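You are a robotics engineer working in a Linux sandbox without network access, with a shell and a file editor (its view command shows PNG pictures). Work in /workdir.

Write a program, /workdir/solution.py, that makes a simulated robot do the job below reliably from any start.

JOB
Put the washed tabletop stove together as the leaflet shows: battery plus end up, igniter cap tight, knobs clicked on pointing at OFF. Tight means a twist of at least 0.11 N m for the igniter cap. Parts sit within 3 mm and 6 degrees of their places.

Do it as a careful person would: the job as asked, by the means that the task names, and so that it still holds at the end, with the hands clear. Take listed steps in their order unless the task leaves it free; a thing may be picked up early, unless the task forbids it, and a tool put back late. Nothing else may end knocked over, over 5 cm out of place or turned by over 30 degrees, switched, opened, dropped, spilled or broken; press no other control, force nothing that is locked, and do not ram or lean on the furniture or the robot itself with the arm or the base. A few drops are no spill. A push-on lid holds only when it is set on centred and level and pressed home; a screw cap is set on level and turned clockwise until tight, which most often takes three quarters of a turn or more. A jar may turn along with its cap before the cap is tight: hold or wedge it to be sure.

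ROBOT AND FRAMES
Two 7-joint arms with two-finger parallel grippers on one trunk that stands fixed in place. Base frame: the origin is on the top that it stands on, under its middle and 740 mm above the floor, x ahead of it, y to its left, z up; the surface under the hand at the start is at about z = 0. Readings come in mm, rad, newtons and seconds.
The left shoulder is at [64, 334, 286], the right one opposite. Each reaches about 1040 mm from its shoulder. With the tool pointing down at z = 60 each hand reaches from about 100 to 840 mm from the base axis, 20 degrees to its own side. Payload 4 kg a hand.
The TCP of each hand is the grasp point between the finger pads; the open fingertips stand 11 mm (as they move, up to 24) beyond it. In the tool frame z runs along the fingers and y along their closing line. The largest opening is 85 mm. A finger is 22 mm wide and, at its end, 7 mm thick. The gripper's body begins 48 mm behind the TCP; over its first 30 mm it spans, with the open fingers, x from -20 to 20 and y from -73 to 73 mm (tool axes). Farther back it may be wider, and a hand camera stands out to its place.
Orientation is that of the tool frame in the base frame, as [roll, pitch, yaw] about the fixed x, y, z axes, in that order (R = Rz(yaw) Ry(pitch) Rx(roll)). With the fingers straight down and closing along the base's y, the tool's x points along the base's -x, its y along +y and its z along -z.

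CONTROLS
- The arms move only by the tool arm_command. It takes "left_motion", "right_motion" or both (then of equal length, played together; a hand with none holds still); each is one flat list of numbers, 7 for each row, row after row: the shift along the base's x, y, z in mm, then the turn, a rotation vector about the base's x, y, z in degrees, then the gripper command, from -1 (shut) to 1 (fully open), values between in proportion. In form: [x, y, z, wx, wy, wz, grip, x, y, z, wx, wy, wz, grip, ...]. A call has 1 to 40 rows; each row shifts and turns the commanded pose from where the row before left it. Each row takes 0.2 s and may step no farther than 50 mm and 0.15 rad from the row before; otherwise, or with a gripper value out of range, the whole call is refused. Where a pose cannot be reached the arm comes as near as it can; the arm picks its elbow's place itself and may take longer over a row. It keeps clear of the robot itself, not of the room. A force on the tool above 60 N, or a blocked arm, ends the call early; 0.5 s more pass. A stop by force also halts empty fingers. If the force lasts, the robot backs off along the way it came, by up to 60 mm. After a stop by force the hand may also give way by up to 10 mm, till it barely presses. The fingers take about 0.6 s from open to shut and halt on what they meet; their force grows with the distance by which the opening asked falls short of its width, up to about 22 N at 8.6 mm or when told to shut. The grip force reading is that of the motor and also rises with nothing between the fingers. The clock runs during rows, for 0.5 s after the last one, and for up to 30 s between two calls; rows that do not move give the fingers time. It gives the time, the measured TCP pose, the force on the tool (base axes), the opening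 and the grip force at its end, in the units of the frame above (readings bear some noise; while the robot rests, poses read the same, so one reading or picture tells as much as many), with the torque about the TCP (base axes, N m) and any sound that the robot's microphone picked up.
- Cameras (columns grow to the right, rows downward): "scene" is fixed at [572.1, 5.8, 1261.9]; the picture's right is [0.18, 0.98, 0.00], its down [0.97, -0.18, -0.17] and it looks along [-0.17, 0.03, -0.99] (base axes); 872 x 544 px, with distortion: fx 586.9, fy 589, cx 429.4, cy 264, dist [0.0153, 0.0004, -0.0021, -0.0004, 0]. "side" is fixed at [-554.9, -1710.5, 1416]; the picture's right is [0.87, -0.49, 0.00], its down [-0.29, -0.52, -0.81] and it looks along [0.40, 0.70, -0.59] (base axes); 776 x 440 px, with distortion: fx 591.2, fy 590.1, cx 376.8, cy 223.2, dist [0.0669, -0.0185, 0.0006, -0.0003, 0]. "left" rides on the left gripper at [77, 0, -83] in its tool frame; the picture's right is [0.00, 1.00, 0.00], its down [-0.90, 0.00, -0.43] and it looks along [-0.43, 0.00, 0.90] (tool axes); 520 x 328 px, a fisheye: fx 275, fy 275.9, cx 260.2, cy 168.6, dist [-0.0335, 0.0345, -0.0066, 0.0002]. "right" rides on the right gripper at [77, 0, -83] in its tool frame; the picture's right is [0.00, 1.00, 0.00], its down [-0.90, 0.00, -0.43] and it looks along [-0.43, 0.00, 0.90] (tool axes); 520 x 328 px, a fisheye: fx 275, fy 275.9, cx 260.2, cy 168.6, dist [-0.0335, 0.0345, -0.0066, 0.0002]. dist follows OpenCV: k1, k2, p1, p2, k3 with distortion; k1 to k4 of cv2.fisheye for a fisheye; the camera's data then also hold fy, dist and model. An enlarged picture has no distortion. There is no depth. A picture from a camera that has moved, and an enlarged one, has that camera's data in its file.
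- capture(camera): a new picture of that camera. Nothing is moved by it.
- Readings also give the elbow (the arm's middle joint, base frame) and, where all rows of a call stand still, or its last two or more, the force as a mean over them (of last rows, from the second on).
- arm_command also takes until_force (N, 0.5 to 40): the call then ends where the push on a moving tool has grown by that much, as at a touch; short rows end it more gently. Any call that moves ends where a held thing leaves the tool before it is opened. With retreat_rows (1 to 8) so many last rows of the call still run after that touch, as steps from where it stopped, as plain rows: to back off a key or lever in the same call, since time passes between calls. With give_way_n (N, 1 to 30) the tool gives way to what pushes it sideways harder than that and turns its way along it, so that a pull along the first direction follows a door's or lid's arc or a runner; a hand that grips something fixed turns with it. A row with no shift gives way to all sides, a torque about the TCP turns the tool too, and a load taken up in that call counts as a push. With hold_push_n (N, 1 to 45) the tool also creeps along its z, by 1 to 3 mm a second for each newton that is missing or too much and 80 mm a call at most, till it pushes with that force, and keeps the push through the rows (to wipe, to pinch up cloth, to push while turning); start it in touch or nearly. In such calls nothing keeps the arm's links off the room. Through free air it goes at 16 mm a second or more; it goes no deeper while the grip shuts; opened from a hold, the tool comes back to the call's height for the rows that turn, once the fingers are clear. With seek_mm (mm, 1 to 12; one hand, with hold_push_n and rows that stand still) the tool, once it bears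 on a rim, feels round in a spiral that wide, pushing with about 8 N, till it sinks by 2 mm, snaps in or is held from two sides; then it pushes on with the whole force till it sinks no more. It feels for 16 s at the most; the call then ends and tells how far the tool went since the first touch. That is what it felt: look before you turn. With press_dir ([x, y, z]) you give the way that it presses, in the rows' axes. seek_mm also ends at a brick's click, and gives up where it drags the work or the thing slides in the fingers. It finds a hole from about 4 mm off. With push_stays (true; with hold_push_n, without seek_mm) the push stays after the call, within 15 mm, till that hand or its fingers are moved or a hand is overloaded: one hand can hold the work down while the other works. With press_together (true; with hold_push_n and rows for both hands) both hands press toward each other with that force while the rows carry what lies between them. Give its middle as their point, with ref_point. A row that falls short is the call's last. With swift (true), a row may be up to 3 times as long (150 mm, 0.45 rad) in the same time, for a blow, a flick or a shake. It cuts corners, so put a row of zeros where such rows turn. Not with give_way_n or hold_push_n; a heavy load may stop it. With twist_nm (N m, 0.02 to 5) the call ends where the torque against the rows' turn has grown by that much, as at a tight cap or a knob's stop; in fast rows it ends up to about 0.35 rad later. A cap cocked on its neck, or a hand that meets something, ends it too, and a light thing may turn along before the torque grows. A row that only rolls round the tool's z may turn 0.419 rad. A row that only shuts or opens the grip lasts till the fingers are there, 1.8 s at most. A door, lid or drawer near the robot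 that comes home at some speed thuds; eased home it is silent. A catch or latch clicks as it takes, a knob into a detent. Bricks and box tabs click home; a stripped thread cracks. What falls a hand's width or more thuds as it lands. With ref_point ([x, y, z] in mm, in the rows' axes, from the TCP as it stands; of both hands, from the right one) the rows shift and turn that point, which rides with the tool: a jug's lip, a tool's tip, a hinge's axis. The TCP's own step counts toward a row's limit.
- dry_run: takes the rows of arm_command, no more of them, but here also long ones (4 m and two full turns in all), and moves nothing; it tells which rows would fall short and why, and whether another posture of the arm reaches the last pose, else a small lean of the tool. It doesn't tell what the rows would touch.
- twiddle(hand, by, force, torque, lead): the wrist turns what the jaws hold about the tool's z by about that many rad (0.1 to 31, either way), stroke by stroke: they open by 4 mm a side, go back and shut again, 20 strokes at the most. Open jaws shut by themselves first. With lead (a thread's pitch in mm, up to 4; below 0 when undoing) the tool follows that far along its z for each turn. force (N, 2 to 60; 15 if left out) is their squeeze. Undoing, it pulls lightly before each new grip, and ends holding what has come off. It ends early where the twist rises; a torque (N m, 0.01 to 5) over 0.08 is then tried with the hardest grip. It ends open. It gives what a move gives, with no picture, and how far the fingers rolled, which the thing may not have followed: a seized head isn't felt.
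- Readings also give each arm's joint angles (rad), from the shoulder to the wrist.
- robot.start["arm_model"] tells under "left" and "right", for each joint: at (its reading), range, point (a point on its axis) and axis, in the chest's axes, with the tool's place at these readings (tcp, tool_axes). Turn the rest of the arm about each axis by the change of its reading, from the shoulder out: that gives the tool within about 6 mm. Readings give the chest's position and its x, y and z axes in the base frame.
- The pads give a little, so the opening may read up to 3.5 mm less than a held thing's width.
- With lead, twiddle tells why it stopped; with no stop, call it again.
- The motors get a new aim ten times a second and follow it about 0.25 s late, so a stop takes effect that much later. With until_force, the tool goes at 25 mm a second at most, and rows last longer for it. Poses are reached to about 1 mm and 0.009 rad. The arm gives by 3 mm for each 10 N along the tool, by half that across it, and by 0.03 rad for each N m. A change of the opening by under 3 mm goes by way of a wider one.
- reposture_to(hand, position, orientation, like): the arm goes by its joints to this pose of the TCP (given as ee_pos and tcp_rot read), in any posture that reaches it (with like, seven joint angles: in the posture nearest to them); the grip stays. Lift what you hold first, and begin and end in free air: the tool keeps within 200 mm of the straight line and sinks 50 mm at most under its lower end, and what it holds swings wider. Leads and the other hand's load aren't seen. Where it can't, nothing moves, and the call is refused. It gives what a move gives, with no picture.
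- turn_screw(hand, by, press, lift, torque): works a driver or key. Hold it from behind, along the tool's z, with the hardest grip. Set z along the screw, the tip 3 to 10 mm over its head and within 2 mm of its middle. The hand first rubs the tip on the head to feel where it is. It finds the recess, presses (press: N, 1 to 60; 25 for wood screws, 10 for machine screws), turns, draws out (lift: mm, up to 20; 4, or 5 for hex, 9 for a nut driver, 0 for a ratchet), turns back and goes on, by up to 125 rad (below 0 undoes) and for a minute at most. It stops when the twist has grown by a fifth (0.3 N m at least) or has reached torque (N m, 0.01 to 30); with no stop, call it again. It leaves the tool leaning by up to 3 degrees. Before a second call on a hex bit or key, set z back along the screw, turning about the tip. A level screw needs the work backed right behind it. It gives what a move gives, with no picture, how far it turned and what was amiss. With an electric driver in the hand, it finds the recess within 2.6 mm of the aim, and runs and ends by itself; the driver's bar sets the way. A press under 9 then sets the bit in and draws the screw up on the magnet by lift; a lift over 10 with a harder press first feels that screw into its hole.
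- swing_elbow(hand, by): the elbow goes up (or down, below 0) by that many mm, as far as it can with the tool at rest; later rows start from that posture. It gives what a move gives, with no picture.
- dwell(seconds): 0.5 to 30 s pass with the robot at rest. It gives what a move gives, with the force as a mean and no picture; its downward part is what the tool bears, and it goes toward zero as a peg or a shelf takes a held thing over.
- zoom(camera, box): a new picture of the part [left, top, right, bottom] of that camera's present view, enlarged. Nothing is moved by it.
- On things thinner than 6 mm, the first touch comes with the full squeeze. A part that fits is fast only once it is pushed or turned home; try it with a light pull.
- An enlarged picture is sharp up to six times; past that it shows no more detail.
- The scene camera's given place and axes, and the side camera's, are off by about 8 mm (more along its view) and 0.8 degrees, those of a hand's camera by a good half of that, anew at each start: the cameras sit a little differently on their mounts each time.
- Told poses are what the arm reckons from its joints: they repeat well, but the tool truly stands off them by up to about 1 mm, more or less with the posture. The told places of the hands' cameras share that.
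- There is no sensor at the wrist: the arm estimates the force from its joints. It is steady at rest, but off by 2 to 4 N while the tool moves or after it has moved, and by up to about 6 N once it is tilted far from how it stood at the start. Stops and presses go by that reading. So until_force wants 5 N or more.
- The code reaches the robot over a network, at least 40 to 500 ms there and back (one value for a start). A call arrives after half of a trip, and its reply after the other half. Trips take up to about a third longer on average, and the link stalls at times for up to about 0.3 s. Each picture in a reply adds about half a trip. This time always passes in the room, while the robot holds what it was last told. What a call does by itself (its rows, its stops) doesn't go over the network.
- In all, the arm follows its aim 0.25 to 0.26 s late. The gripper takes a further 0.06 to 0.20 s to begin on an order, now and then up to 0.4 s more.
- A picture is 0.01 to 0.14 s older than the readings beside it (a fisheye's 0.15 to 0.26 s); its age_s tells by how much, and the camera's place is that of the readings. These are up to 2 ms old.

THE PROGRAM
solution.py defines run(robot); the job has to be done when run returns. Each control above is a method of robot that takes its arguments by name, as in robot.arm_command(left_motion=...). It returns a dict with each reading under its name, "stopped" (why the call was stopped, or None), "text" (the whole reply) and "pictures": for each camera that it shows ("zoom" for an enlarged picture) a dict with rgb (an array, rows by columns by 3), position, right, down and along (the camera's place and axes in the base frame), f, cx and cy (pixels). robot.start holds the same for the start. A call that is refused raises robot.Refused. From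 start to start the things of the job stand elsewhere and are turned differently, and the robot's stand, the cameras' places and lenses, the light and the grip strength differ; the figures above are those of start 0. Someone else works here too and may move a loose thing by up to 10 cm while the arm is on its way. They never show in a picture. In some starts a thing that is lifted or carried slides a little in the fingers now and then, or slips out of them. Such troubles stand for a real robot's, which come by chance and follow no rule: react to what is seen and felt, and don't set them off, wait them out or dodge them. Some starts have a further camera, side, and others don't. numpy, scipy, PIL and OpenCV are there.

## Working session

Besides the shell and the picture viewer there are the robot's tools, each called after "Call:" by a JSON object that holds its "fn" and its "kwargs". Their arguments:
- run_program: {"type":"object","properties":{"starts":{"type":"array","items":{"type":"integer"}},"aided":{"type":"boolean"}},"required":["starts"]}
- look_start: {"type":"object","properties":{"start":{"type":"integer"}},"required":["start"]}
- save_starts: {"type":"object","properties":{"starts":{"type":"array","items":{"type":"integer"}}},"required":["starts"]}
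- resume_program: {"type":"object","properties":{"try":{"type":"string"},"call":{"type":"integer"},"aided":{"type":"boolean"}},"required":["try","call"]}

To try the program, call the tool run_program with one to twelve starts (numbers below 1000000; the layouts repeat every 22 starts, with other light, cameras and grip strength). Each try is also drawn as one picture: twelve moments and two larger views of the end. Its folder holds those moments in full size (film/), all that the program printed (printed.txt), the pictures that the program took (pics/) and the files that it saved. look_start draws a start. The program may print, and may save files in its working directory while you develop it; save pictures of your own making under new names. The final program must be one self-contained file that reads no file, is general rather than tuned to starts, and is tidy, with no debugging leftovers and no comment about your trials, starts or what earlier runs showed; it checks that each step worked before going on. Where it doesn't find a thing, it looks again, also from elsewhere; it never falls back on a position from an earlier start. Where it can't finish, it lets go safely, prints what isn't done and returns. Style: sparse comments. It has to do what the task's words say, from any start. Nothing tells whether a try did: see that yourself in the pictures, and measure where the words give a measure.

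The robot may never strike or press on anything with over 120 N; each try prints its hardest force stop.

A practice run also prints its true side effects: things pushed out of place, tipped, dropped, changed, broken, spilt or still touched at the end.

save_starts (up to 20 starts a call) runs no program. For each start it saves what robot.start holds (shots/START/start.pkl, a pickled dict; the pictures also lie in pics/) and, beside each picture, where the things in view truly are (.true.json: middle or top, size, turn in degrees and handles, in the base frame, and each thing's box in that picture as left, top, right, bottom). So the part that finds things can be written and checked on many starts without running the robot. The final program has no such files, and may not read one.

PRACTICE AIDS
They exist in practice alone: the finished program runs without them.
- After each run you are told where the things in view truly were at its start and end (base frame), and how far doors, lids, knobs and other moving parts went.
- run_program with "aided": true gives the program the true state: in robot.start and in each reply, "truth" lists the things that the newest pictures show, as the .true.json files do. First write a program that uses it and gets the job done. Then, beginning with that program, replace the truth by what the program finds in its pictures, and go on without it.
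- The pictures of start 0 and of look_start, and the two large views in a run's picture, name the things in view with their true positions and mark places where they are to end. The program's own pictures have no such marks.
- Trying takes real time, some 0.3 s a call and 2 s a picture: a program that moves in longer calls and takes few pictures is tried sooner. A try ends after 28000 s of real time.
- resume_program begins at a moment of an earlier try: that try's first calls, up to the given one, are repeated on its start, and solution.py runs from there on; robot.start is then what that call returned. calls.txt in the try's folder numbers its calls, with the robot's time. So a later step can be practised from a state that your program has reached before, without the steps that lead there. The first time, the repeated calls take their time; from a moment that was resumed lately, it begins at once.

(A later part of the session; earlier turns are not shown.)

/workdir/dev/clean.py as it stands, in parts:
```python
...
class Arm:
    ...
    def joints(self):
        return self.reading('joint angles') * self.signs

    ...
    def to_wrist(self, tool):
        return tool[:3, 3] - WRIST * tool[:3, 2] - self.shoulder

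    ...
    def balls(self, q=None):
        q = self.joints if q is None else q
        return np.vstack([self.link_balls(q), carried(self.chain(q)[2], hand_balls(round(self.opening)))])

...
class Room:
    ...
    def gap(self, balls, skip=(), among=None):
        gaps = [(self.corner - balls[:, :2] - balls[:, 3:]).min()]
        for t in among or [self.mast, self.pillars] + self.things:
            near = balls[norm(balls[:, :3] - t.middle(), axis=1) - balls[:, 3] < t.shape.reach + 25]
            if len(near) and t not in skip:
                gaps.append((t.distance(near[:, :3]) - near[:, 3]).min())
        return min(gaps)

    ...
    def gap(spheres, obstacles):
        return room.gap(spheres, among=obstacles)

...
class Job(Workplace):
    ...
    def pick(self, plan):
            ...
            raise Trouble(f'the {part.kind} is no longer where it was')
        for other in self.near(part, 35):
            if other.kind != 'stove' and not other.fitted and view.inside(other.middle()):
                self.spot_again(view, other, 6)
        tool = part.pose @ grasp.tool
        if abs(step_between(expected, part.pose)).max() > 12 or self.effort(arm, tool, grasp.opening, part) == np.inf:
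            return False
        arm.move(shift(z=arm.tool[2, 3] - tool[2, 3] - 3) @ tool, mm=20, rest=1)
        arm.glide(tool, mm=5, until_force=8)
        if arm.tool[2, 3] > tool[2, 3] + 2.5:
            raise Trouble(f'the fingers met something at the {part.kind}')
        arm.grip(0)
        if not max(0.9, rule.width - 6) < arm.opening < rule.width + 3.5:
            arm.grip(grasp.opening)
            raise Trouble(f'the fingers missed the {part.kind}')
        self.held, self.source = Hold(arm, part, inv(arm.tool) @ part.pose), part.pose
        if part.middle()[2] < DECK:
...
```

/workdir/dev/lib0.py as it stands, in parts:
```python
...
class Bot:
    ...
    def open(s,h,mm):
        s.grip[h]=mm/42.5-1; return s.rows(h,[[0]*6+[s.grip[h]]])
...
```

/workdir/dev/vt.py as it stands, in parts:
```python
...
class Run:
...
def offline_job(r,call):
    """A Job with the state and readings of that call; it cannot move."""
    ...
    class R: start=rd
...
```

Call:
{"fn": "run_program", "kwargs": {"starts": [16,17,18,19,20,21,32,36], "aided": true}}

```text
start 16: the program ran to its end; ended at 667 s after 318 calls; force stops 0; side effects: none; picture: runs/018_start16/film.png
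truly, at the start (base frame, mm): tabletop stove middle [343.0, 207.0, 46.0], turned -88.0 degrees; drip pan middle [270.0, 722.0, 8.0], turned 6.0 degrees; burner head middle [81.0, 133.0, 13.0], turned 104.0 degrees; flame ring middle [125.0, -76.0, 7.0], turned -86.0 degrees; burner cap middle [295.0, -89.0, 6.0], turned -66.0 degrees; pan support middle [230.0, 533.0, 30.0], turned -173.0 degrees; knob bezel middle [525.0, -244.0, 5.0], turned -171.0 degrees; drip pan middle [477.0, 735.0, 8.0], turned 97.0 degrees; burner head middle [203.0, -174.0, 13.0], turned -107.0 degrees; flame ring middle [184.0, -372.0, 7.0], turned -139.0 degrees; burner cap middle [381.0, -149.0, 6.0], turned -117.0 degrees; pan support middle [507.0, 542.0, 30.0], turned -71.0 degrees; knob bezel middle [97.0, -157.0, 5.0], turned -35.0 degrees; wok ring middle [563.0, -112.0, 20.0], turned -63.0 degrees; battery middle [447.0, -287.0, 25.0], turned 130.0 degrees; stove knob middle [296.0, -254.0, 14.0], turned 17.0 degrees
truly, at the end (base frame, mm): tabletop stove middle [343.0, 207.0, 46.0], turned -88.0 degrees; drip pan middle [368.0, 313.0, 76.0], turned -52.0 degrees; burner head middle [377.0, 104.0, 86.0], turned -88.0 degrees; flame ring middle [368.0, 312.0, 100.0], turned -83.0 degrees; burner cap middle [368.0, 312.0, 106.0], turned -4.0 degrees; pan support middle [369.0, 313.0, 98.0], turned 93.0 degrees; knob bezel middle [249.0, 309.0, 73.0], turned -139.0 degrees; drip pan middle [376.0, 103.0, 76.0], turned 25.0 degrees; burner head middle [369.0, 313.0, 86.0], turned -88.0 degrees; flame ring middle [377.0, 103.0, 100.0], turned -138.0 degrees; burner cap middle [377.0, 103.0, 106.0], turned -84.0 degrees; pan support middle [377.0, 105.0, 98.0], turned -178.0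 degrees; knob bezel middle [258.0, 99.0, 73.0], turned -31.0 degrees; wok ring middle [369.0, 313.0, 140.0], turned 95.0 degrees; battery middle [253.0, 204.0, 77.0], turned -150.0 degrees; stove knob middle [257.0, 99.0, 91.0], turned -87.0 degrees
318   667 END cpu 44 pics 71

start 17: the program ran to its end; ended at 637 s after 310 calls; force stops 0; side effects: none; picture: runs/018_start17/film.png
truly, at the start (base frame, mm): tabletop stove middle [327.0, 215.0, 46.0], turned -90.0 degrees; drip pan middle [203.0, 736.0, 8.0], turned -11.0 degrees; burner head middle [120.0, -9.0, 13.0], turned -124.0 degrees; flame ring middle [265.0, -43.0, 7.0], turned -73.0 degrees; burner cap middle [301.0, -133.0, 6.0], turned -176.0 degrees; pan support middle [214.0, 534.0, 30.0], turned 106.0 degrees; knob bezel middle [388.0, -59.0, 5.0], turned -40.0 degrees; drip pan middle [380.0, 733.0, 8.0], turned 173.0 degrees; burner head middle [93.0, -99.0, 13.0], turned 121.0 degrees; flame ring middle [228.0, -229.0, 7.0], turned -30.0 degrees; burner cap middle [423.0, -161.0, 6.0], turned -139.0 degrees; pan support middle [443.0, 552.0, 30.0], turned -71.0 degrees; knob bezel middle [205.0, -308.0, 5.0], turned 95.0 degrees; wok ring middle [598.0, -104.0, 20.0], turned -148.0 degrees; battery middle [522.0, -295.0, 25.0], turned 74.0 degrees; stove knob middle [221.0, -120.0, 14.0], turned 21.0 degrees
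truly, at the end (base frame, mm): tabletop stove middle [327.0, 215.0, 46.0], turned -90.0 degrees; drip pan middle [358.0, 320.0, 76.0], turned -56.0 degrees; burner head middle [357.0, 110.0, 86.0], turned -90.0 degrees; flame ring middle [357.0, 321.0, 100.0], turned -14.0 degrees; burner cap middle [358.0, 321.0, 106.0], turned -116.0 degrees; pan support middle [358.0, 320.0, 98.0], turned 0.0 degrees; knob bezel middle [237.0, 321.0, 73.0], turned -40.0 degrees; drip pan middle [358.0, 110.0, 76.0], turned 83.0 degrees; burner head middle [357.0, 320.0, 86.0], turned -91.0 degrees; flame ring middle [357.0, 110.0, 100.0], turned -16.0 degrees; burner cap middle [358.0, 110.0, 106.0], turned -83.0 degrees; pan support middle [358.0, 109.0, 98.0], turned -180.0 degrees; knob bezel middle [238.0, 110.0, 73.0], turned 50.0 degrees; wok ring middle [357.0, 320.0, 140.0], turned 1.0 degrees; battery middle [237.0, 216.0, 77.0], turned 150.0 degrees; stove knob middle [237.0, 110.0, 91.0], turned -90.0 degrees
Trying again: stopped in row 3 (left hand): the held thing left the tool; the commanded pose is now the measured one.
Trying again: stopped in row 2 (right hand): the held thing left the tool; the commanded pose is now the measured one.
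Trying again: the wok ring slipped out of the fingers.
310   638 END cpu 45 pics 72

start 18: the program ran to its end; ended at 693 s after 326 calls; force stops 0; side effects: none; picture: runs/018_start18/film.png
truly, at the start (base frame, mm): tabletop stove middle [316.0, -186.0, 46.0], turned -94.0 degrees; drip pan middle [247.0, 320.0, 8.0], turned -38.0 degrees; burner head middle [136.0, -457.0, 13.0], turned -139.0 degrees; flame ring middle [100.0, -548.0, 7.0], turned 143.0 degrees; burner cap middle [385.0, -472.0, 6.0], turned -87.0 degrees; pan support middle [239.0, 126.0, 30.0], turned -92.0 degrees; knob bezel middle [513.0, -709.0, 5.0], turned 87.0 degrees; drip pan middle [452.0, 311.0, 8.0], turned 151.0 degrees; burner head middle [255.0, -576.0, 13.0], turned -134.0 degrees; flame ring middle [302.0, -491.0, 7.0], turned 22.0 degrees; burner cap middle [393.0, -541.0, 6.0], turned -89.0 degrees; pan support middle [538.0, 137.0, 30.0], turned -92.0 degrees; knob bezel middle [125.0, -667.0, 5.0], turned 72.0 degrees; wok ring middle [565.0, -527.0, 20.0], turned -89.0 degrees; battery middle [449.0, -561.0, 25.0], turned -37.0 degrees; stove knob middle [363.0, -696.0, 14.0], turned -17.0 degrees
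truly, at the end (base frame, mm): tabletop stove middle [316.0, -186.0, 46.0], turned -94.0 degrees; drip pan middle [339.0, -293.0, 76.0], turned -43.0 degrees; burner head middle [338.0, -293.0, 86.0], turned -95.0 degrees; flame ring middle [339.0, -293.0, 100.0], turned -132.0 degrees; burner cap middle [338.0, -293.0, 106.0], turned -46.0 degrees; pan support middle [338.0, -293.0, 98.0], turned -4.0 degrees; knob bezel middle [235.0, -74.0, 73.0], turned 172.0 degrees; drip pan middle [354.0, -83.0, 76.0], turned 28.0 degrees; burner head middle [353.0, -84.0, 86.0], turned -94.0 degrees; flame ring middle [354.0, -84.0, 100.0], turned 92.0 degrees; burner cap middle [354.0, -84.0, 106.0], turned -19.0 degrees; pan support middle [356.0, -84.0, 98.0], turned 176.0 degrees; knob bezel middle [218.0, -283.0, 73.0], turned 173.0 degrees; wok ring middle [356.0, -83.0, 140.0], turned -4.0 degrees; battery middle [226.0, -178.0, 77.0], turned 33.0 degrees; stove knob middle [218.0, -284.0, 91.0], turned -94.0 degrees
Trying again: stopped in row 8 (right hand): the held thing left the tool; the commanded pose is now the measured one.
Trying again: the burner head is no longer where it was.
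326   693 END cpu 49 pics 78

start 19: the program ran to its end; ended at 692 s after 317 calls; force stops 0; side effects: none; picture: runs/018_start19/film.png
truly, at the start (base frame, mm): tabletop stove middle [362.0, 124.0, 46.0], turned -88.0 degrees; drip pan middle [64.0, 527.0, 8.0], turned -120.0 degrees; burner head middle [14.0, -152.0, 13.0], turned 177.0 degrees; flame ring middle [296.0, -148.0, 7.0], turned -84.0 degrees; burner cap middle [392.0, -151.0, 6.0], turned -34.0 degrees; pan support middle [267.0, 445.0, 30.0], turned -170.0 degrees; knob bezel middle [144.0, -425.0, 5.0], turned -141.0 degrees; drip pan middle [348.0, 623.0, 8.0], turned 83.0 degrees; burner head middle [107.0, -37.0, 13.0], turned 9.0 degrees; flame ring middle [237.0, -245.0, 7.0], turned -156.0 degrees; burner cap middle [401.0, -246.0, 6.0], turned 2.0 degrees; pan support middle [451.0, 458.0, 30.0], turned 84.0 degrees; knob bezel middle [325.0, -248.0, 5.0], turned -85.0 degrees; wok ring middle [588.0, -286.0, 20.0], turned -86.0 degrees; battery middle [358.0, -406.0, 25.0], turned 179.0 degrees; stove knob middle [166.0, -349.0, 14.0], turned 49.0 degrees
truly, at the end (base frame, mm): tabletop stove middle [362.0, 124.0, 46.0], turned -88.0 degrees; drip pan middle [390.0, 230.0, 76.0], turned 109.0 degrees; burner head middle [389.0, 229.0, 86.0], turned -88.0 degrees; flame ring middle [389.0, 229.0, 100.0], turned -37.0 degrees; burner cap middle [389.0, 229.0, 106.0], turned 12.0 degrees; pan support middle [389.0, 229.0, 98.0], turned 92.0 degrees; knob bezel middle [275.0, 17.0, 73.0], turned -35.0 degrees; drip pan middle [396.0, 19.0, 76.0], turned -20.0 degrees; burner head middle [395.0, 20.0, 86.0], turned -88.0 degrees; flame ring middle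 [395.0, 19.0, 100.0], turned -125.0 degrees; burner cap middle [395.0, 20.0, 106.0], turned 8.0 degrees; pan support middle [394.0, 19.0, 98.0], turned 1.0 degrees; knob bezel middle [269.0, 227.0, 73.0], turned -70.0 degrees; wok ring middle [389.0, 229.0, 140.0], turned -88.0 degrees; battery middle [272.0, 121.0, 77.0], turned -108.0 degrees; stove knob middle [269.0, 227.0, 91.0], turned -89.0 degrees
Trying again: the fingers missed the burner cap.
317   692 END cpu 45 pics 76

start 20: the program ran to its end; ended at 680 s after 311 calls; force stops 0; side effects: none; picture: runs/018_start20/film.png
truly, at the start (base frame, mm): tabletop stove middle [345.0, 224.0, 46.0], turned -92.0 degrees; drip pan middle [265.0, 738.0, 8.0], turned -89.0 degrees; burner head middle [5.0, 123.0, 13.0], turned -152.0 degrees; flame ring middle [10.0, -129.0, 7.0], turned -101.0 degrees; burner cap middle [454.0, -62.0, 6.0], turned 151.0 degrees; pan support middle [189.0, 552.0, 30.0], turned -72.0 degrees; knob bezel middle [205.0, -191.0, 5.0], turned -132.0 degrees; drip pan middle [458.0, 744.0, 8.0], turned 113.0 degrees; burner head middle [176.0, -79.0, 13.0], turned -94.0 degrees; flame ring middle [320.0, -85.0, 7.0], turned 154.0 degrees; burner cap middle [428.0, -159.0, 6.0], turned -114.0 degrees; pan support middle [515.0, 550.0, 30.0], turned -66.0 degrees; knob bezel middle [46.0, -240.0, 5.0], turned -175.0 degrees; wok ring middle [586.0, -193.0, 20.0], turned 82.0 degrees; battery middle [364.0, -314.0, 25.0], turned 27.0 degrees; stove knob middle [338.0, -163.0, 14.0], turned -123.0 degrees
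truly, at the end (base frame, mm): tabletop stove middle [345.0, 224.0, 46.0], turned -92.0 degrees; drip pan middle [379.0, 328.0, 76.0], turned -150.0 degrees; burner head middle [371.0, 118.0, 86.0], turned -92.0 degrees; flame ring middle [371.0, 117.0, 100.0], turned -87.0 degrees; burner cap middle [379.0, 328.0, 106.0], turned -166.0 degrees; pan support middle [379.0, 327.0, 98.0], turned -92.0 degrees; knob bezel middle [259.0, 332.0, 73.0], turned -39.0 degrees; drip pan middle [371.0, 117.0, 76.0], turned 36.0 degrees; burner head middle [378.0, 328.0, 86.0], turned -92.0 degrees; flame ring middle [379.0, 328.0, 100.0], turned -148.0 degrees; burner cap middle [371.0, 117.0, 106.0], turned -106.0 degrees; pan support middle [371.0, 118.0, 98.0], turned 178.0 degrees; knob bezel middle [252.0, 121.0, 73.0], turned -71.0 degrees; wok ring middle [379.0, 327.0, 140.0], turned -91.0 degrees; battery middle [255.0, 228.0, 77.0], turned 100.0 degrees; stove knob middle [259.0, 332.0, 91.0], turned -92.0 degrees
Trying again: the drip pan slipped out of the fingers.
Trying again: stopped in row 9 (right hand): the held thing left the tool; the commanded pose is now the measured one.
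Trying again: stopped in row 12 (left hand): the held thing left the tool; the commanded pose is now the measured one.
311   680 END cpu 40 pics 73

start 21: the program ran to its end; ended at 717 s after 304 calls; force stops 0; side effects: none; picture: runs/018_start21/film.png
truly, at the start (base frame, mm): tabletop stove middle [349.0, 107.0, 46.0], turned -84.0 degrees; drip pan middle [143.0, 618.0, 8.0], turned -140.0 degrees; burner head middle [152.0, -380.0, 13.0], turned 94.0 degrees; flame ring middle [119.0, 156.0, 7.0], turned -167.0 degrees; burner cap middle [450.0, -180.0, 6.0], turned -81.0 degrees; pan support middle [229.0, 437.0, 30.0], turned 178.0 degrees; knob bezel middle [212.0, -464.0, 5.0], turned -94.0 degrees; drip pan middle [445.0, 654.0, 8.0], turned -17.0 degrees; burner head middle [53.0, -124.0, 13.0], turned -68.0 degrees; flame ring middle [181.0, -263.0, 7.0], turned 180.0 degrees; burner cap middle [364.0, -168.0, 6.0], turned 163.0 degrees; pan support middle [492.0, 460.0, 30.0], turned 57.0 degrees; knob bezel middle [478.0, -292.0, 5.0], turned -164.0 degrees; wok ring middle [621.0, -288.0, 20.0], turned 78.0 degrees; battery middle [355.0, -271.0, 25.0], turned 132.0 degrees; stove knob middle [314.0, -325.0, 14.0], turned 75.0 degrees
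truly, at the end (base frame, mm): tabletop stove middle [349.0, 107.0, 46.0], turned -84.0 degrees; drip pan middle [368.0, 214.0, 76.0], turned 139.0 degrees; burner head middle [390.0, 5.0, 86.0], turned -84.0 degrees; flame ring middle [368.0, 214.0, 100.0], turned -130.0 degrees; burner cap middle [390.0, 5.0, 106.0], turned -44.0 degrees; pan support middle [369.0, 213.0, 98.0], turned 96.0 degrees; knob bezel middle [270.0, -6.0, 73.0], turned 2.0 degrees; drip pan middle [390.0, 5.0, 76.0], turned -101.0 degrees; burner head middle [368.0, 214.0, 86.0], turned -84.0 degrees; flame ring middle [391.0, 5.0, 100.0], turned 156.0 degrees; burner cap middle [368.0, 215.0, 106.0], turned -159.0 degrees; pan support middle [390.0, 6.0, 98.0], turned 6.0 degrees; knob bezel middle [248.0, 202.0, 73.0], turned -105.0 degrees; wok ring middle [369.0, 214.0, 140.0], turned 96.0 degrees; battery middle [259.0, 98.0, 77.0], turned -176.0 degrees; stove knob middle [270.0, -7.0, 91.0], turned -85.0 degrees
Trying again: the pan support is no longer where it was.
Trying again: stopped in row 17 (left hand): the held thing left the tool; the commanded pose is now the measured one.
304   717 END cpu 41 pics 70

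start 32: the program ran to its end; ended at 263 s after 125 calls; force stops 0; side effects: none; picture: runs/018_start32/film.png
truly, at the start (base frame, mm): tabletop stove middle [327.0, 215.0, 46.0], turned -90.0 degrees; drip pan middle [215.0, 710.0, 8.0], turned 124.0 degrees; burner head middle [154.0, 256.0, 13.0], turned 5.0 degrees; flame ring middle [217.0, -58.0, 7.0], turned -99.0 degrees; burner cap middle [315.0, -60.0, 6.0], turned 8.0 degrees; pan support middle [112.0, 501.0, 30.0], turned 90.0 degrees; knob bezel middle [179.0, -305.0, 5.0], turned -100.0 degrees; drip pan middle [479.0, 732.0, 8.0], turned -172.0 degrees; burner head middle [149.0, 156.0, 13.0], turned -100.0 degrees; flame ring middle [290.0, -140.0, 7.0], turned -69.0 degrees; burner cap middle [380.0, -155.0, 6.0], turned 95.0 degrees; pan support middle [437.0, 546.0, 30.0], turned 105.0 degrees; knob bezel middle [504.0, -282.0, 5.0], turned 15.0 degrees; wok ring middle [565.0, -111.0, 20.0], turned 174.0 degrees; battery middle [261.0, -308.0, 25.0], turned 97.0 degrees; stove knob middle [235.0, -230.0, 14.0], turned -5.0 degrees
truly, at the end (base frame, mm): tabletop stove middle [327.0, 215.0, 46.0], turned -90.0 degrees; drip pan middle [356.0, 320.0, 76.0], turned 80.0 degrees; burner head middle [153.0, 256.0, 13.0], turned 6.0 degrees; flame ring middle [217.0, -58.0, 7.0], turned -99.0 degrees; burner cap middle [315.0, -60.0, 6.0], turned 8.0 degrees; pan support middle [112.0, 501.0, 30.0], turned 90.0 degrees; knob bezel middle [179.0, -305.0, 5.0], turned -100.0 degrees; drip pan middle [357.0, 110.0, 76.0], turned 110.0 degrees; burner head middle [357.0, 320.0, 86.0], turned -90.0 degrees; flame ring middle [290.0, -140.0, 7.0], turned -69.0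 degrees; burner cap middle [380.0, -155.0, 6.0], turned 95.0 degrees; pan support middle [437.0, 546.0, 30.0], turned 105.0 degrees; knob bezel middle [504.0, -282.0, 5.0], turned 15.0 degrees; wok ring middle [565.0, -111.0, 20.0], turned 174.0 degrees; battery middle [261.0, -308.0, 25.0], turned 97.0 degrees; stove knob middle [235.0, -230.0, 14.0], turned -5.0 degrees
Trying again: stopped in row 2 (left hand): the held thing left the tool; the commanded pose is now the measured one.
Trying again: the fingers met something at the burner head.
Trying again: the fingers met something at the burner head.
Trying again: the fingers met something at the burner head.
Trying again: the fingers met something at the burner head.
Trying again: stopped in row 2 (right hand): the arm was blocked (arm near the robot's body); the commanded pose is now the measured one.
Trying again: stopped in row 4 (left hand): the arm was blocked (arm near the other arm); the commanded pose is now the measured one.
Trying again: the fingers met something at the burner head.
Trying again: the fingers met something at the burner head.
Giving up: the burner head could not be fitted. Not fitted: burner head, flame ring, flame ring, burner cap, burner cap, pan support, pan support, wok ring, battery, igniter cap, bezel, bezel, knob, knob.
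125   263 END cpu 20 pics 36

start 36: the program ran to its end; ended at 768 s after 321 calls; force stops 0; side effects: none; picture: runs/018_start36/film.png
truly, at the start (base frame, mm): tabletop stove middle [329.0, 195.0, 46.0], turned -89.0 degrees; drip pan middle [119.0, 694.0, 8.0], turned 47.0 degrees; burner head middle [122.0, 176.0, 13.0], turned -164.0 degrees; flame ring middle [286.0, -289.0, 7.0], turned -104.0 degrees; burner cap middle [401.0, -60.0, 6.0], turned -91.0 degrees; pan support middle [197.0, 507.0, 30.0], turned -179.0 degrees; knob bezel middle [489.0, -265.0, 5.0], turned -178.0 degrees; drip pan middle [451.0, 716.0, 8.0], turned 177.0 degrees; burner head middle [113.0, 84.0, 13.0], turned 60.0 degrees; flame ring middle [271.0, -105.0, 7.0], turned -110.0 degrees; burner cap middle [383.0, -147.0, 6.0], turned -119.0 degrees; pan support middle [412.0, 534.0, 30.0], turned -80.0 degrees; knob bezel middle [36.0, -111.0, 5.0], turned -89.0 degrees; wok ring middle [572.0, -120.0, 20.0], turned 144.0 degrees; battery middle [387.0, -273.0, 7.0], turned 27.0 degrees; stove knob middle [145.0, -216.0, 14.0], turned 173.0 degrees
truly, at the end (base frame, mm): tabletop stove middle [329.0, 195.0, 46.0], turned -89.0 degrees; drip pan middle [357.0, 300.0, 76.0], turned -26.0 degrees; burner head middle [357.0, 300.0, 86.0], turned -90.0 degrees; flame ring middle [360.0, 90.0, 100.0], turned -58.0 degrees; burner cap middle [357.0, 300.0, 106.0], turned -30.0 degrees; pan support middle [357.0, 300.0, 98.0], turned 91.0 degrees; knob bezel middle [237.0, 299.0, 73.0], turned -147.0 degrees; drip pan middle [360.0, 90.0, 76.0], turned 102.0 degrees; burner head middle [360.0, 90.0, 86.0], turned -90.0 degrees; flame ring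 middle [357.0, 300.0, 100.0], turned -48.0 degrees; burner cap middle [360.0, 90.0, 106.0], turned -87.0 degrees; pan support middle [360.0, 90.0, 98.0], turned -179.0 degrees; knob bezel middle [240.0, 89.0, 73.0], turned -118.0 degrees; wok ring middle [357.0, 300.0, 140.0], turned 1.0 degrees; battery middle [238.0, 193.0, 77.0], turned -80.0 degrees; stove knob middle [240.0, 89.0, 91.0], turned -89.0 degrees
321   768 END cpu 74 pics 82
```

```bash
cd /workdir; python3 dev/st.py 018 | sed 's/ | snap//g; s/the held thing left the tool/LEFT/g' | grep -v start32 | cut -c1-520; grep -E "next_move|TROUBLE|STOP|reach" runs/018_start32/log.txt | sed -n '/burner head \[15/,$p' | sed 's/  */ /g; s/stopped in row//; s/; the commanded.*//; s/until_force/uf/' | cut -c1-140 | head -24; grep -h "STOP.*held thing" runs/018*/log.txt | sed 's/  */ /g' | cut -c1-50
```

```text
018_start16 49 seated True pan sc0.81 [-1.5, -1.3, -0.5, -0.1, 0.0, 0.0] | 91 seated True ring sc0.96 [-1.5, -1.9, 0.0, 0.0, 0.2, 0.0] | 118 seated True cap sc0.96 [-1.9, -2.2, 0.3, -0.2, 0.8, 0.0] | 185 relay right igniter cap | 193 load cap sc0.45 t1.7/None [1.1, 0.1, -0.5, -0.1, 2.0, 0.9] e0.0 | 207 lower cap 3.879 | twist 0.64 | 261 lower bezel 7.199 | 269 relay right knob | 299 seated True knob sc0.87 [-1.7, -1.1, 0.2, -0.0, -0.1, -0.3]
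018_start17 58 load head sc0.79 t0.9/1 [0.2, -0.1, 2.6, -0.2, -0.7, 4.5] e1.0 | 97 T:LEFT (ring) | 133 T:LEFT (cap) | 179 spot wok ring sc0.77 d2.1 0.9 0.5 | 183 T:the wok ring slipped out of the fingers (ring) | twist 0.39 | 265 spot bezel sc0.96 d 2.1 -0.1 -0.5 | 294 spot knob sc0.88 d 2.2 -0.1 -0.1
018_start18 35 T:LEFT (pan) | 69 T:the burner head is no longer where it was (head) | 173 lower support 1.356 | 176 seated True support sc0.72 [1.7, -0.6, -0.3, 0.1, -0.5, -0.0] | 190 relay right battery | 206 relay right igniter cap | twist 0.57 | 296 relay right knob | 318 load knob sc0.97 t0.4/1 [-0.3, 0.3, 3.1, 0.2, -0.3, 0.4] e0.6 | 320 lower knob 4.672
018_start19 68 seated True head sc0.91 [-1.8, -0.6, 0.6, 0.2, 0.4, 0.3] | 95 seated True ring sc0.95 [-2.0, -0.7, 0.4, 0.0, 0.3, 0.0] | 128 T:the fingers missed the burner cap (cap) | 171 seated True support sc0.75 [-1.8, -0.3, -0.3, -0.0, -0.0, 0.1] | twist 0.39 | 245 seated True bezel sc0.99 [-1.4, -1.3, 0.5, -0.1, 0.1, 0.0] | 258 seated True bezel sc0.94 [1.6, -1.6, 0.3, -0.2, -0.1, -0.0] | 258 relay right knob | 284 seated True knob sc0.93 [-1.6, -0.9, 0.5, -0.2, 0.5, -0.9] | 284 relay right knob | 306 lower kn
018_start20 31 T:the drip pan slipped out of the fingers (pan) | 100 seated True ring sc0.99 [1.8, -0.1, 0.1, 0.0, 0.2, 0.0] | 126 seated True cap sc0.95 [1.9, -0.2, 0.2, 0.3, -0.0, 0.0] | 133 T:LEFT (cap) | 176 seated True support sc0.77 [2.0, -1.2, 0.2, 0.3, -0.2, -0.0] | 185 load ring sc0.61 t1.1/2 [-0.7, 0.7, 3.8, -1.6, 0.5, 0.5] e0.9 | 187 lower ring -1.47 | twist 0.28 | 290 T:LEFT (knob)
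018_start21 42 load pan sc0.68 t0.9/3 [-4.0, 0.2, 6.7, -0.3, -0.3, 0.9] e3.1 | 44 lower pan -1.62 | 133 T:the pan support is no longer where it was (support) | 162 seated True support sc0.76 [1.8, -0.9, 0.2, -0.1, -0.4, -0.0] | 176 seated True ring sc0.80 [1.8, 0.3, 0.3, 0.3, 0.1, 0.0] | 178 spot knob sc0.48 d 1.  -0.5 -0.1 | twist 0.20 | 249 relay right knob | thud | 284 T:LEFT (knob) | 296 load knob sc0.89 t0.9/0 [-0.2, -0.1, 5.1, -0.1, 0.7, -0.7] e0.7
018_start36 185 relay right igniter cap | 187 spot battery sc0.48 d 1.3 -2.5 -0.  | twist 0.47 | 290 seated True knob sc0.92 [-1.0, -1.6, 0.1, -0.1, -0.1, 0.0] | 290 relay right knob
 60 118 next_move == left burner head [154.2 255.8 -0. ] y5.1 t0.0 s0.73 cost 2.59 lean 42 open 57 final False goal [425. -65. 0.] 
 68 143 17r L [150.9 249.4 68.1] F [-0.4 1.1 -2.6] Tz -0.03 op 0.0 STOP  2 (left hand): the held thing left the tool; 
 68 143 TROUBLE  2 (left hand): the held thing left the tool
 71 147 next_move == right burner head [153. 256.2 0. ] y5.7 t0.0 s0.73 cost 4.20 lean 22 open 57 final True goal [357. 110. 73.] 
 76 168 13r R {'uf': 8} [149.9 254.8 39.8] F [ 1.9 -0.4 -0.1] Tz -0.09 op 57.4 STOP  13 (right hand): the force on the tool change 
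 76 168 TROUBLE the fingers met something at the burner head
 79 172 next_move == right burner head [152.6 255.8 0. ] y6.0 t0.0 s0.75 cost 4.40 lean 22 open 57 final True goal [357. 110. 73.] 
 83 180 13r R {'uf': 8} [151.2 254.2 41.5] F [ 1.2 -0.5 -1. ] Tz -0.08 op 56.6 STOP  13 (right hand): the force on the tool change 
 83 180 TROUBLE the fingers met something at the burner head
 86 184 next_move == right burner head [152.7 255.4 0. ] y5.9 t0.0 s0.74 cost 4.62 lean 22 open 57 final True goal [357. 110. 73.] 
 87 190 28r R [146.5 252.6 125.2] F [ 1.8 -1. -0.8] Tz 0.08 op 56.6 right hand out of reach, approached as far as the arm can: row 25 (row 2
 91 197 13r R {'uf': 8} [151.3 254.3 41.2] F [ 1.5 -0.5 -1.6] Tz 0.06 op 56.6 STOP  13 (right hand): the force on the tool change 
 91 197 TROUBLE the fingers met something at the burner head
 94 201 next_move == right burner head [153.4 256.4 0. ] y5.3 t0.0 s0.80 cost 4.90 lean 22 open 57 final True goal [357. 110. 73.] 
 95 208 28r R [152.7 251.8 124.8] F [ 2.4 -1.9 -3.3] Tz 0.06 op 57.8 right hand out of reach, approached as far as the arm can: row 25 (row 
 99 214 13r R {'uf': 8} [150.3 254.8 40.8] F [ 1.3 -0.2 -1.8] Tz -0.11 op 57.4 STOP  13 (right hand): the force on the tool change 
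 99 214 TROUBLE the fingers met something at the burner head
102 219 next_move == right burner head [153. 255.5 0. ] y6.1 t0.0 s0.77 cost 4.79 lean 22 open 57 final True goal [357. 110. 73.] 
103 221 6r R [154.2 255. 187.6] F [ 1.9 0.6 -0.6] Tz 0.01 op 57.4 STOP  2 (right hand): the arm was blocked (arm near the left upper arm lea
103 221 TROUBLE  2 (right hand): the arm was blocked (arm near the robot's body)
104 222 1r R [154.1 254.7 203.1] F [ 1.3 1.1 -2.9] Tz -0.03 op 57.4 right hand out of reach, approached as far as the arm can: row 1 (row 1:
106 223 next_move == right burner head [152.8 255.1 0. ] y6.2 t0.0 s0.80 cost 4.96 lean 22 open 57 final True goal [357. 110. 73.] 
107 226 6r R [152.4 256.7 153.1] F [ 1.2 -1.1 -1.6] Tz 0.06 op 56.6 STOP  4 (left hand): the arm was blocked (arm near the left upper arm le
107 226 TROUBLE  4 (left hand): the arm was blocked (arm near the other arm)
 97 175 14r L [ 234.6 -226.9 90.5] F [2.7 0.9 0.4]
133 234 11r R [ 423.8 -161. 64.3] F [0.3 1.3 0.1] 
184 323 6r L [ 546.8 -112.4 64.7] F [ 1.3 -1. 1.8]
 35 67 25r R [368. 139.5 107.1] F [ 0.8 -0.8 2. ] 
 32 56 6r L [312.8 700.3 56.5] F [-0.2 0.9 3.7] Tz
133 242 11r R [389.7 27.1 145.4] F [-2.9 6.7 -1.5]
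290 644 15r L [249.3 32. 148. ] F [-1.7 0.3 1.2] T
284 674 24r L [319. -91.3 185.3] F [ 1.6 -0.7 -0.7
 68 143 17r L [150.9 249.4 68.1] F [-0.4 1.1 -2.6]
```

```bash
cd /workdir && grep -h "upper arm lea" runs/018_start32/log.txt | sed 's/.*STOP//' | cut -c50-330; cat > /tmp/a.py <<'E'
exec(open('/workdir/dev/vt.py').read())
r=Run('018_start32')
for call in (76,87,95,103,104):
    j=offline_job(r,call);L,R=j.arms
    a,b=L.balls(),R.balls();d=norm(a[:,None,:3]-b[:,:3],axis=2)-a[:,3:]-b[:,3];i,k=np.unravel_index(d.argmin(),d.shape)
    print(call,L.joints[:2],'gap',d.min().round(1),a[i],b[k],'wrist-sh %.0f'%norm(R.to_wrist(R.tool)+[0,-660,0]),'parked %.0f'%j.room.gap(b,among=[j.room.parked[1]]),'mast %.0f'%j.room.gap(b,among=[j.room.mast]),'q',R.joints[4:6])
for pre in ('015','018'):
  res={}
  for d in sorted(glob.glob(f'/workdir/runs/{pre}*')):
    r=Run(os.path.basename(d));rd=dict(r.d['start'])
    for n,k,x in r.d['tape']:
        if isinstance(x,str) or n=='zoom': continue
        if n=='arm_command' and k.get('until_force')==8:
            h='left' if 'left_motion' in k else 'right';m=np.reshape(k[h+'_motion'],(-1,7));e=np.array(x[h+'_ee_pos'])-rd[h+'_ee_pos']-m[:,:3].sum(0)
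            if not x['stopped']: res.setdefault('pick' if m[0,6]>-1 else 'lower',[]).append(norm(e[:2]))
        rd.update(x)
  print(pre,{a:(len(v),np.percentile(v,[50,90,100])) for a,v in res.items()})
E
python3 /tmp/a.py; for s in 20 21; do grep -A8 "TROUBLE.*held thing" runs/018_start$s/log.txt | grep -E "next_move|take_in" | cut -c1-110; done
```

```text
1.5 -3.9] Tz 0.07 op 84.0  the left upper arm leant on something, up to 6 N
2.4 -2.8] Tz 0.13 op 56.6  the left upper arm leant on something, up to 7 N
2.6 -3.3] Tz 0.07 op 84.0  the left upper arm leant on something, up to 4 N
-1.  -0.8] Tz 0.08 op 56.6  right hand out of reach, approached as far as the arm can: row 25 (row 25: the arm would meet the robot's body; short by 3.0 mm and 0.017 rad) | the left upper arm leant on something, up to 4 N
3.8 -2.3] Tz 0.16 op 84.4  the left upper arm leant on something, up to 5 N
ed (arm near the left upper arm leant on something, up to 7 N | stops so far: 1
3.3 -3.7] Tz 0.11 op 84.0  the left upper arm leant on something, up to 6 N | stops so far: 1
d (arm near  the left upper arm leant on something, up to 7 N | stops so far: 2
3.2 -5. ] Tz -0.01 op 83.6  the left upper arm leant on something, up to 5 N | stops so far: 2
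 0.7 -1.4] Tz 0.08 op 57.8  right hand out of reach, approached as far as the arm can: row 24 (row 24: the arm would meet the robot's body; short by 4.0 mm and 0.017 rad) | the left upper arm leant on something, up to 5 N | stops so far: 2
5.3 -2.9] Tz 0.28 op 84.7  the left upper arm leant on something, up to 5 N | stops so far: 2
-2.7 -1.9] Tz 0.19 op 56.6  right hand out of reach, approached as far as the arm can: row 25 (row 25: the arm would meet the robot's body; short by 5.0 mm and 0.017 rad) | the left upper arm leant on something, up to 4 N | stops so far: 2
76 [0.6  0.24] gap 69.9 [ 71.6  337.94 344.25  62.  ] [107.78 167.42 285.66  52.  ] wrist-sh 189 parked 37 mast 113 q [-1.18  0.53]
87 [0.6  0.24] gap 16.6 [ 71.6  337.94 344.25  62.  ] [117.64 246.24 302.99  32.  ] wrist-sh 226 parked 10 mast 103 q [-0.14  0.47]
95 [0.6  0.24] gap 47.0 [ 71.6  337.94 344.25  62.  ] [125.1  197.22 287.03  52.  ] wrist-sh 225 parked 29 mast 123 q [-0.93  0.68]
103 [0.6  0.24] gap 26.0 [ 71.6  337.94 344.25  62.  ] [153.45 252.39 324.95  32.  ] wrist-sh 265 parked 2 mast 158 q [-0.84  0.81]
104 [0.6  0.24] gap 23.6 [ 71.6  337.94 344.25  62.  ] [152.25 252.42 339.77  32.  ] wrist-sh 277 parked 1 mast 160 q [-0.81  0.85]
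015 {'pick': (121, array([0.52, 0.8 , 1.1 ])), 'lower': (85, array([0.51, 0.95, 1.25]))}
018 {'pick': (141, array([0.49, 1.05, 1.62])), 'lower': (99, array([0.54, 0.86, 1.44]))}
136   246 take_in right missing [] #40
136   246 next_move == left burner cap [ 433.1 -100.6    0. ] y0.0 t0.0 s0.84 cost 0.24 lean 0 open 64 final T
293   647 take_in left missing [] #69
293   647 next_move == left knob [ 261.3 -110.6    0. ] y-84.5 t0.0 s0.89 cost 0.56 lean 0 open 23 final True 
287   678 take_in left missing [] #66
287   678 next_move == right knob [ 326.4 -155.6    0. ] y-5.0 t0.0 s0.82 cost 0.65 lean 0 open 23 final True 
```

```bash
cd /workdir && sed -n '/^171 /,/^190 /p' runs/018_start18/log.txt | grep -E "sight_|lower|is_seated|^17[2-5] " | sed 's/  */ /g; s/STOP.*/STOP/' | cut -c1-150; grep calibrate runs/018_start18/log.txt | cut -c70-150|head -1; cat > dev/fe.py <<'E'
import sys,glob,re,numpy as np
np.set_printoptions(precision=1,suppress=True)
res={}
for d in [d for a in sys.argv[1:] for d in sorted(glob.glob(f'/workdir/runs/{a}*'))]:
    log=open(d+'/log.txt').read();v=lambda s:np.array(s.split(),float)[:2]
    e=[(m[1],v(m[2])-v(m[3])) for m in re.finditer(r'is_seated True (.*) sc \S+ off \[(.*?)\] TRUE d\[(.*?)\]',log)]
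    ref=np.mean([x for k,x in e if k in('burner head','battery','bezel','knob')]+[-v(re.search(r'calibrate .*TRUE d\[(.*?)\]',log)[1])],0)
    for k,x in e: res.setdefault(k,[]).append(np.linalg.norm(x-ref))
for k,x in res.items(): print(k,len(x),'rms %.2f'%np.sqrt(np.mean(np.square(x))),np.sort(x)[-4:])
E
python3 dev/fe.py 014 015; echo; python3 dev/fe.py 017 018
```

```text
171 309 sight_load pan support sc 0.77 t0.5 slid [0.5 0.2 0.8 0.3 0.3 0.3] TRUE d[ 0.2 0.2 -0.3] y176.0 t0 z[140.0, 201.0] #50
171 309 sight_stove [0.16, 0.03, 0.07, 0.0, -0.0, 0.0] #50
172 311 4r L [326.7 -51.2 193. ] F [ 0.1 0.6 -3.2] Tz 0.02 op 6.1 
173 314 13r L {'until_force': 8} [328. -50.9 142.3] F [0. 0.9 3.6] Tz 0.14 op 6.1 
173 314 lower 1.3565675980601952 
174 316 1r L [328.2 -50.9 142.2] F [0.8 1.4 1.1] Tz -0.08 op 12.8 
175 317 5r L [327.6 -50.8 205.3] F [-1.7 1.1 -1.3] Tz -0.02 op 12.8 
176 317 sight_stove [0.33, -0.02, -0.04, -0.0, -0.0, 0.0] #51
176 317 is_seated True pan support sc 0.72 off [ 1.7 -0.6 -0.3 0.1 -0.5 -0. ] TRUE d[ 0.3 -0.4 -0.5] y176.0 t0 z[68.0, 128.0] #51
185 336 sight_load wok ring sc 0.61 t0.6 slid [-0.3 0.9 1.3 -1.4 0.1 0.1] TRUE d[0. 0. 0.5] y-4.0 t1 z[153.0, 196.0] #53
185 336 sight_stove [0.54, -0.18, 0.14, 0.0, -0.0, -0.0] #53
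187 339 lower -0.02290360847459283 
190 342 sight_stove [-0.24, 0.72, -0.03, -0.0, 0.0, -0.0] #54
02] stove [ 316.7 -186.1   -0. ] y-94.5 t0.0 s9.00 TRUE d[ 0.7 -0.1 -0. ] y-94.0 
drip pan 24 rms 1.08 [1.5 2.1 2.2 2.2]
burner head 22 rms 0.88 [1.3 1.4 1.6 1.6]
flame ring 20 rms 1.22 [1.8 2.  2.  2.1]
burner cap 20 rms 1.13 [1.6 1.8 1.8 2.1]
pan support 20 rms 1.24 [1.4 1.6 2.1 2.3]
wok ring 10 rms 0.94 [0.9 1.  1.3 1.9]
battery 9 rms 0.65 [0.7 0.7 1.  1.1]
bezel 18 rms 0.73 [0.8 1.1 1.3 1.5]
knob 9 rms 0.58 [0.6 0.8 0.8 0.8]

drip pan 32 rms 1.02 [1.5 1.6 1.8 2.2]
burner head 31 rms 0.78 [1.2 1.2 1.3 1.6]
flame ring 30 rms 1.11 [1.5 1.6 1.7 1.8]
burner cap 30 rms 0.98 [1.6 1.7 1.9 2. ]
pan support 30 rms 1.14 [1.7 2.2 2.2 2.5]
wok ring 15 rms 1.22 [1.7 1.7 1.9 2. ]
battery 15 rms 0.72 [0.8 0.9 1.  1.2]
bezel 29 rms 0.83 [1.1 1.2 1.3 1.8]
knob 14 rms 0.59 [0.8 0.9 0.9 1. ]
```

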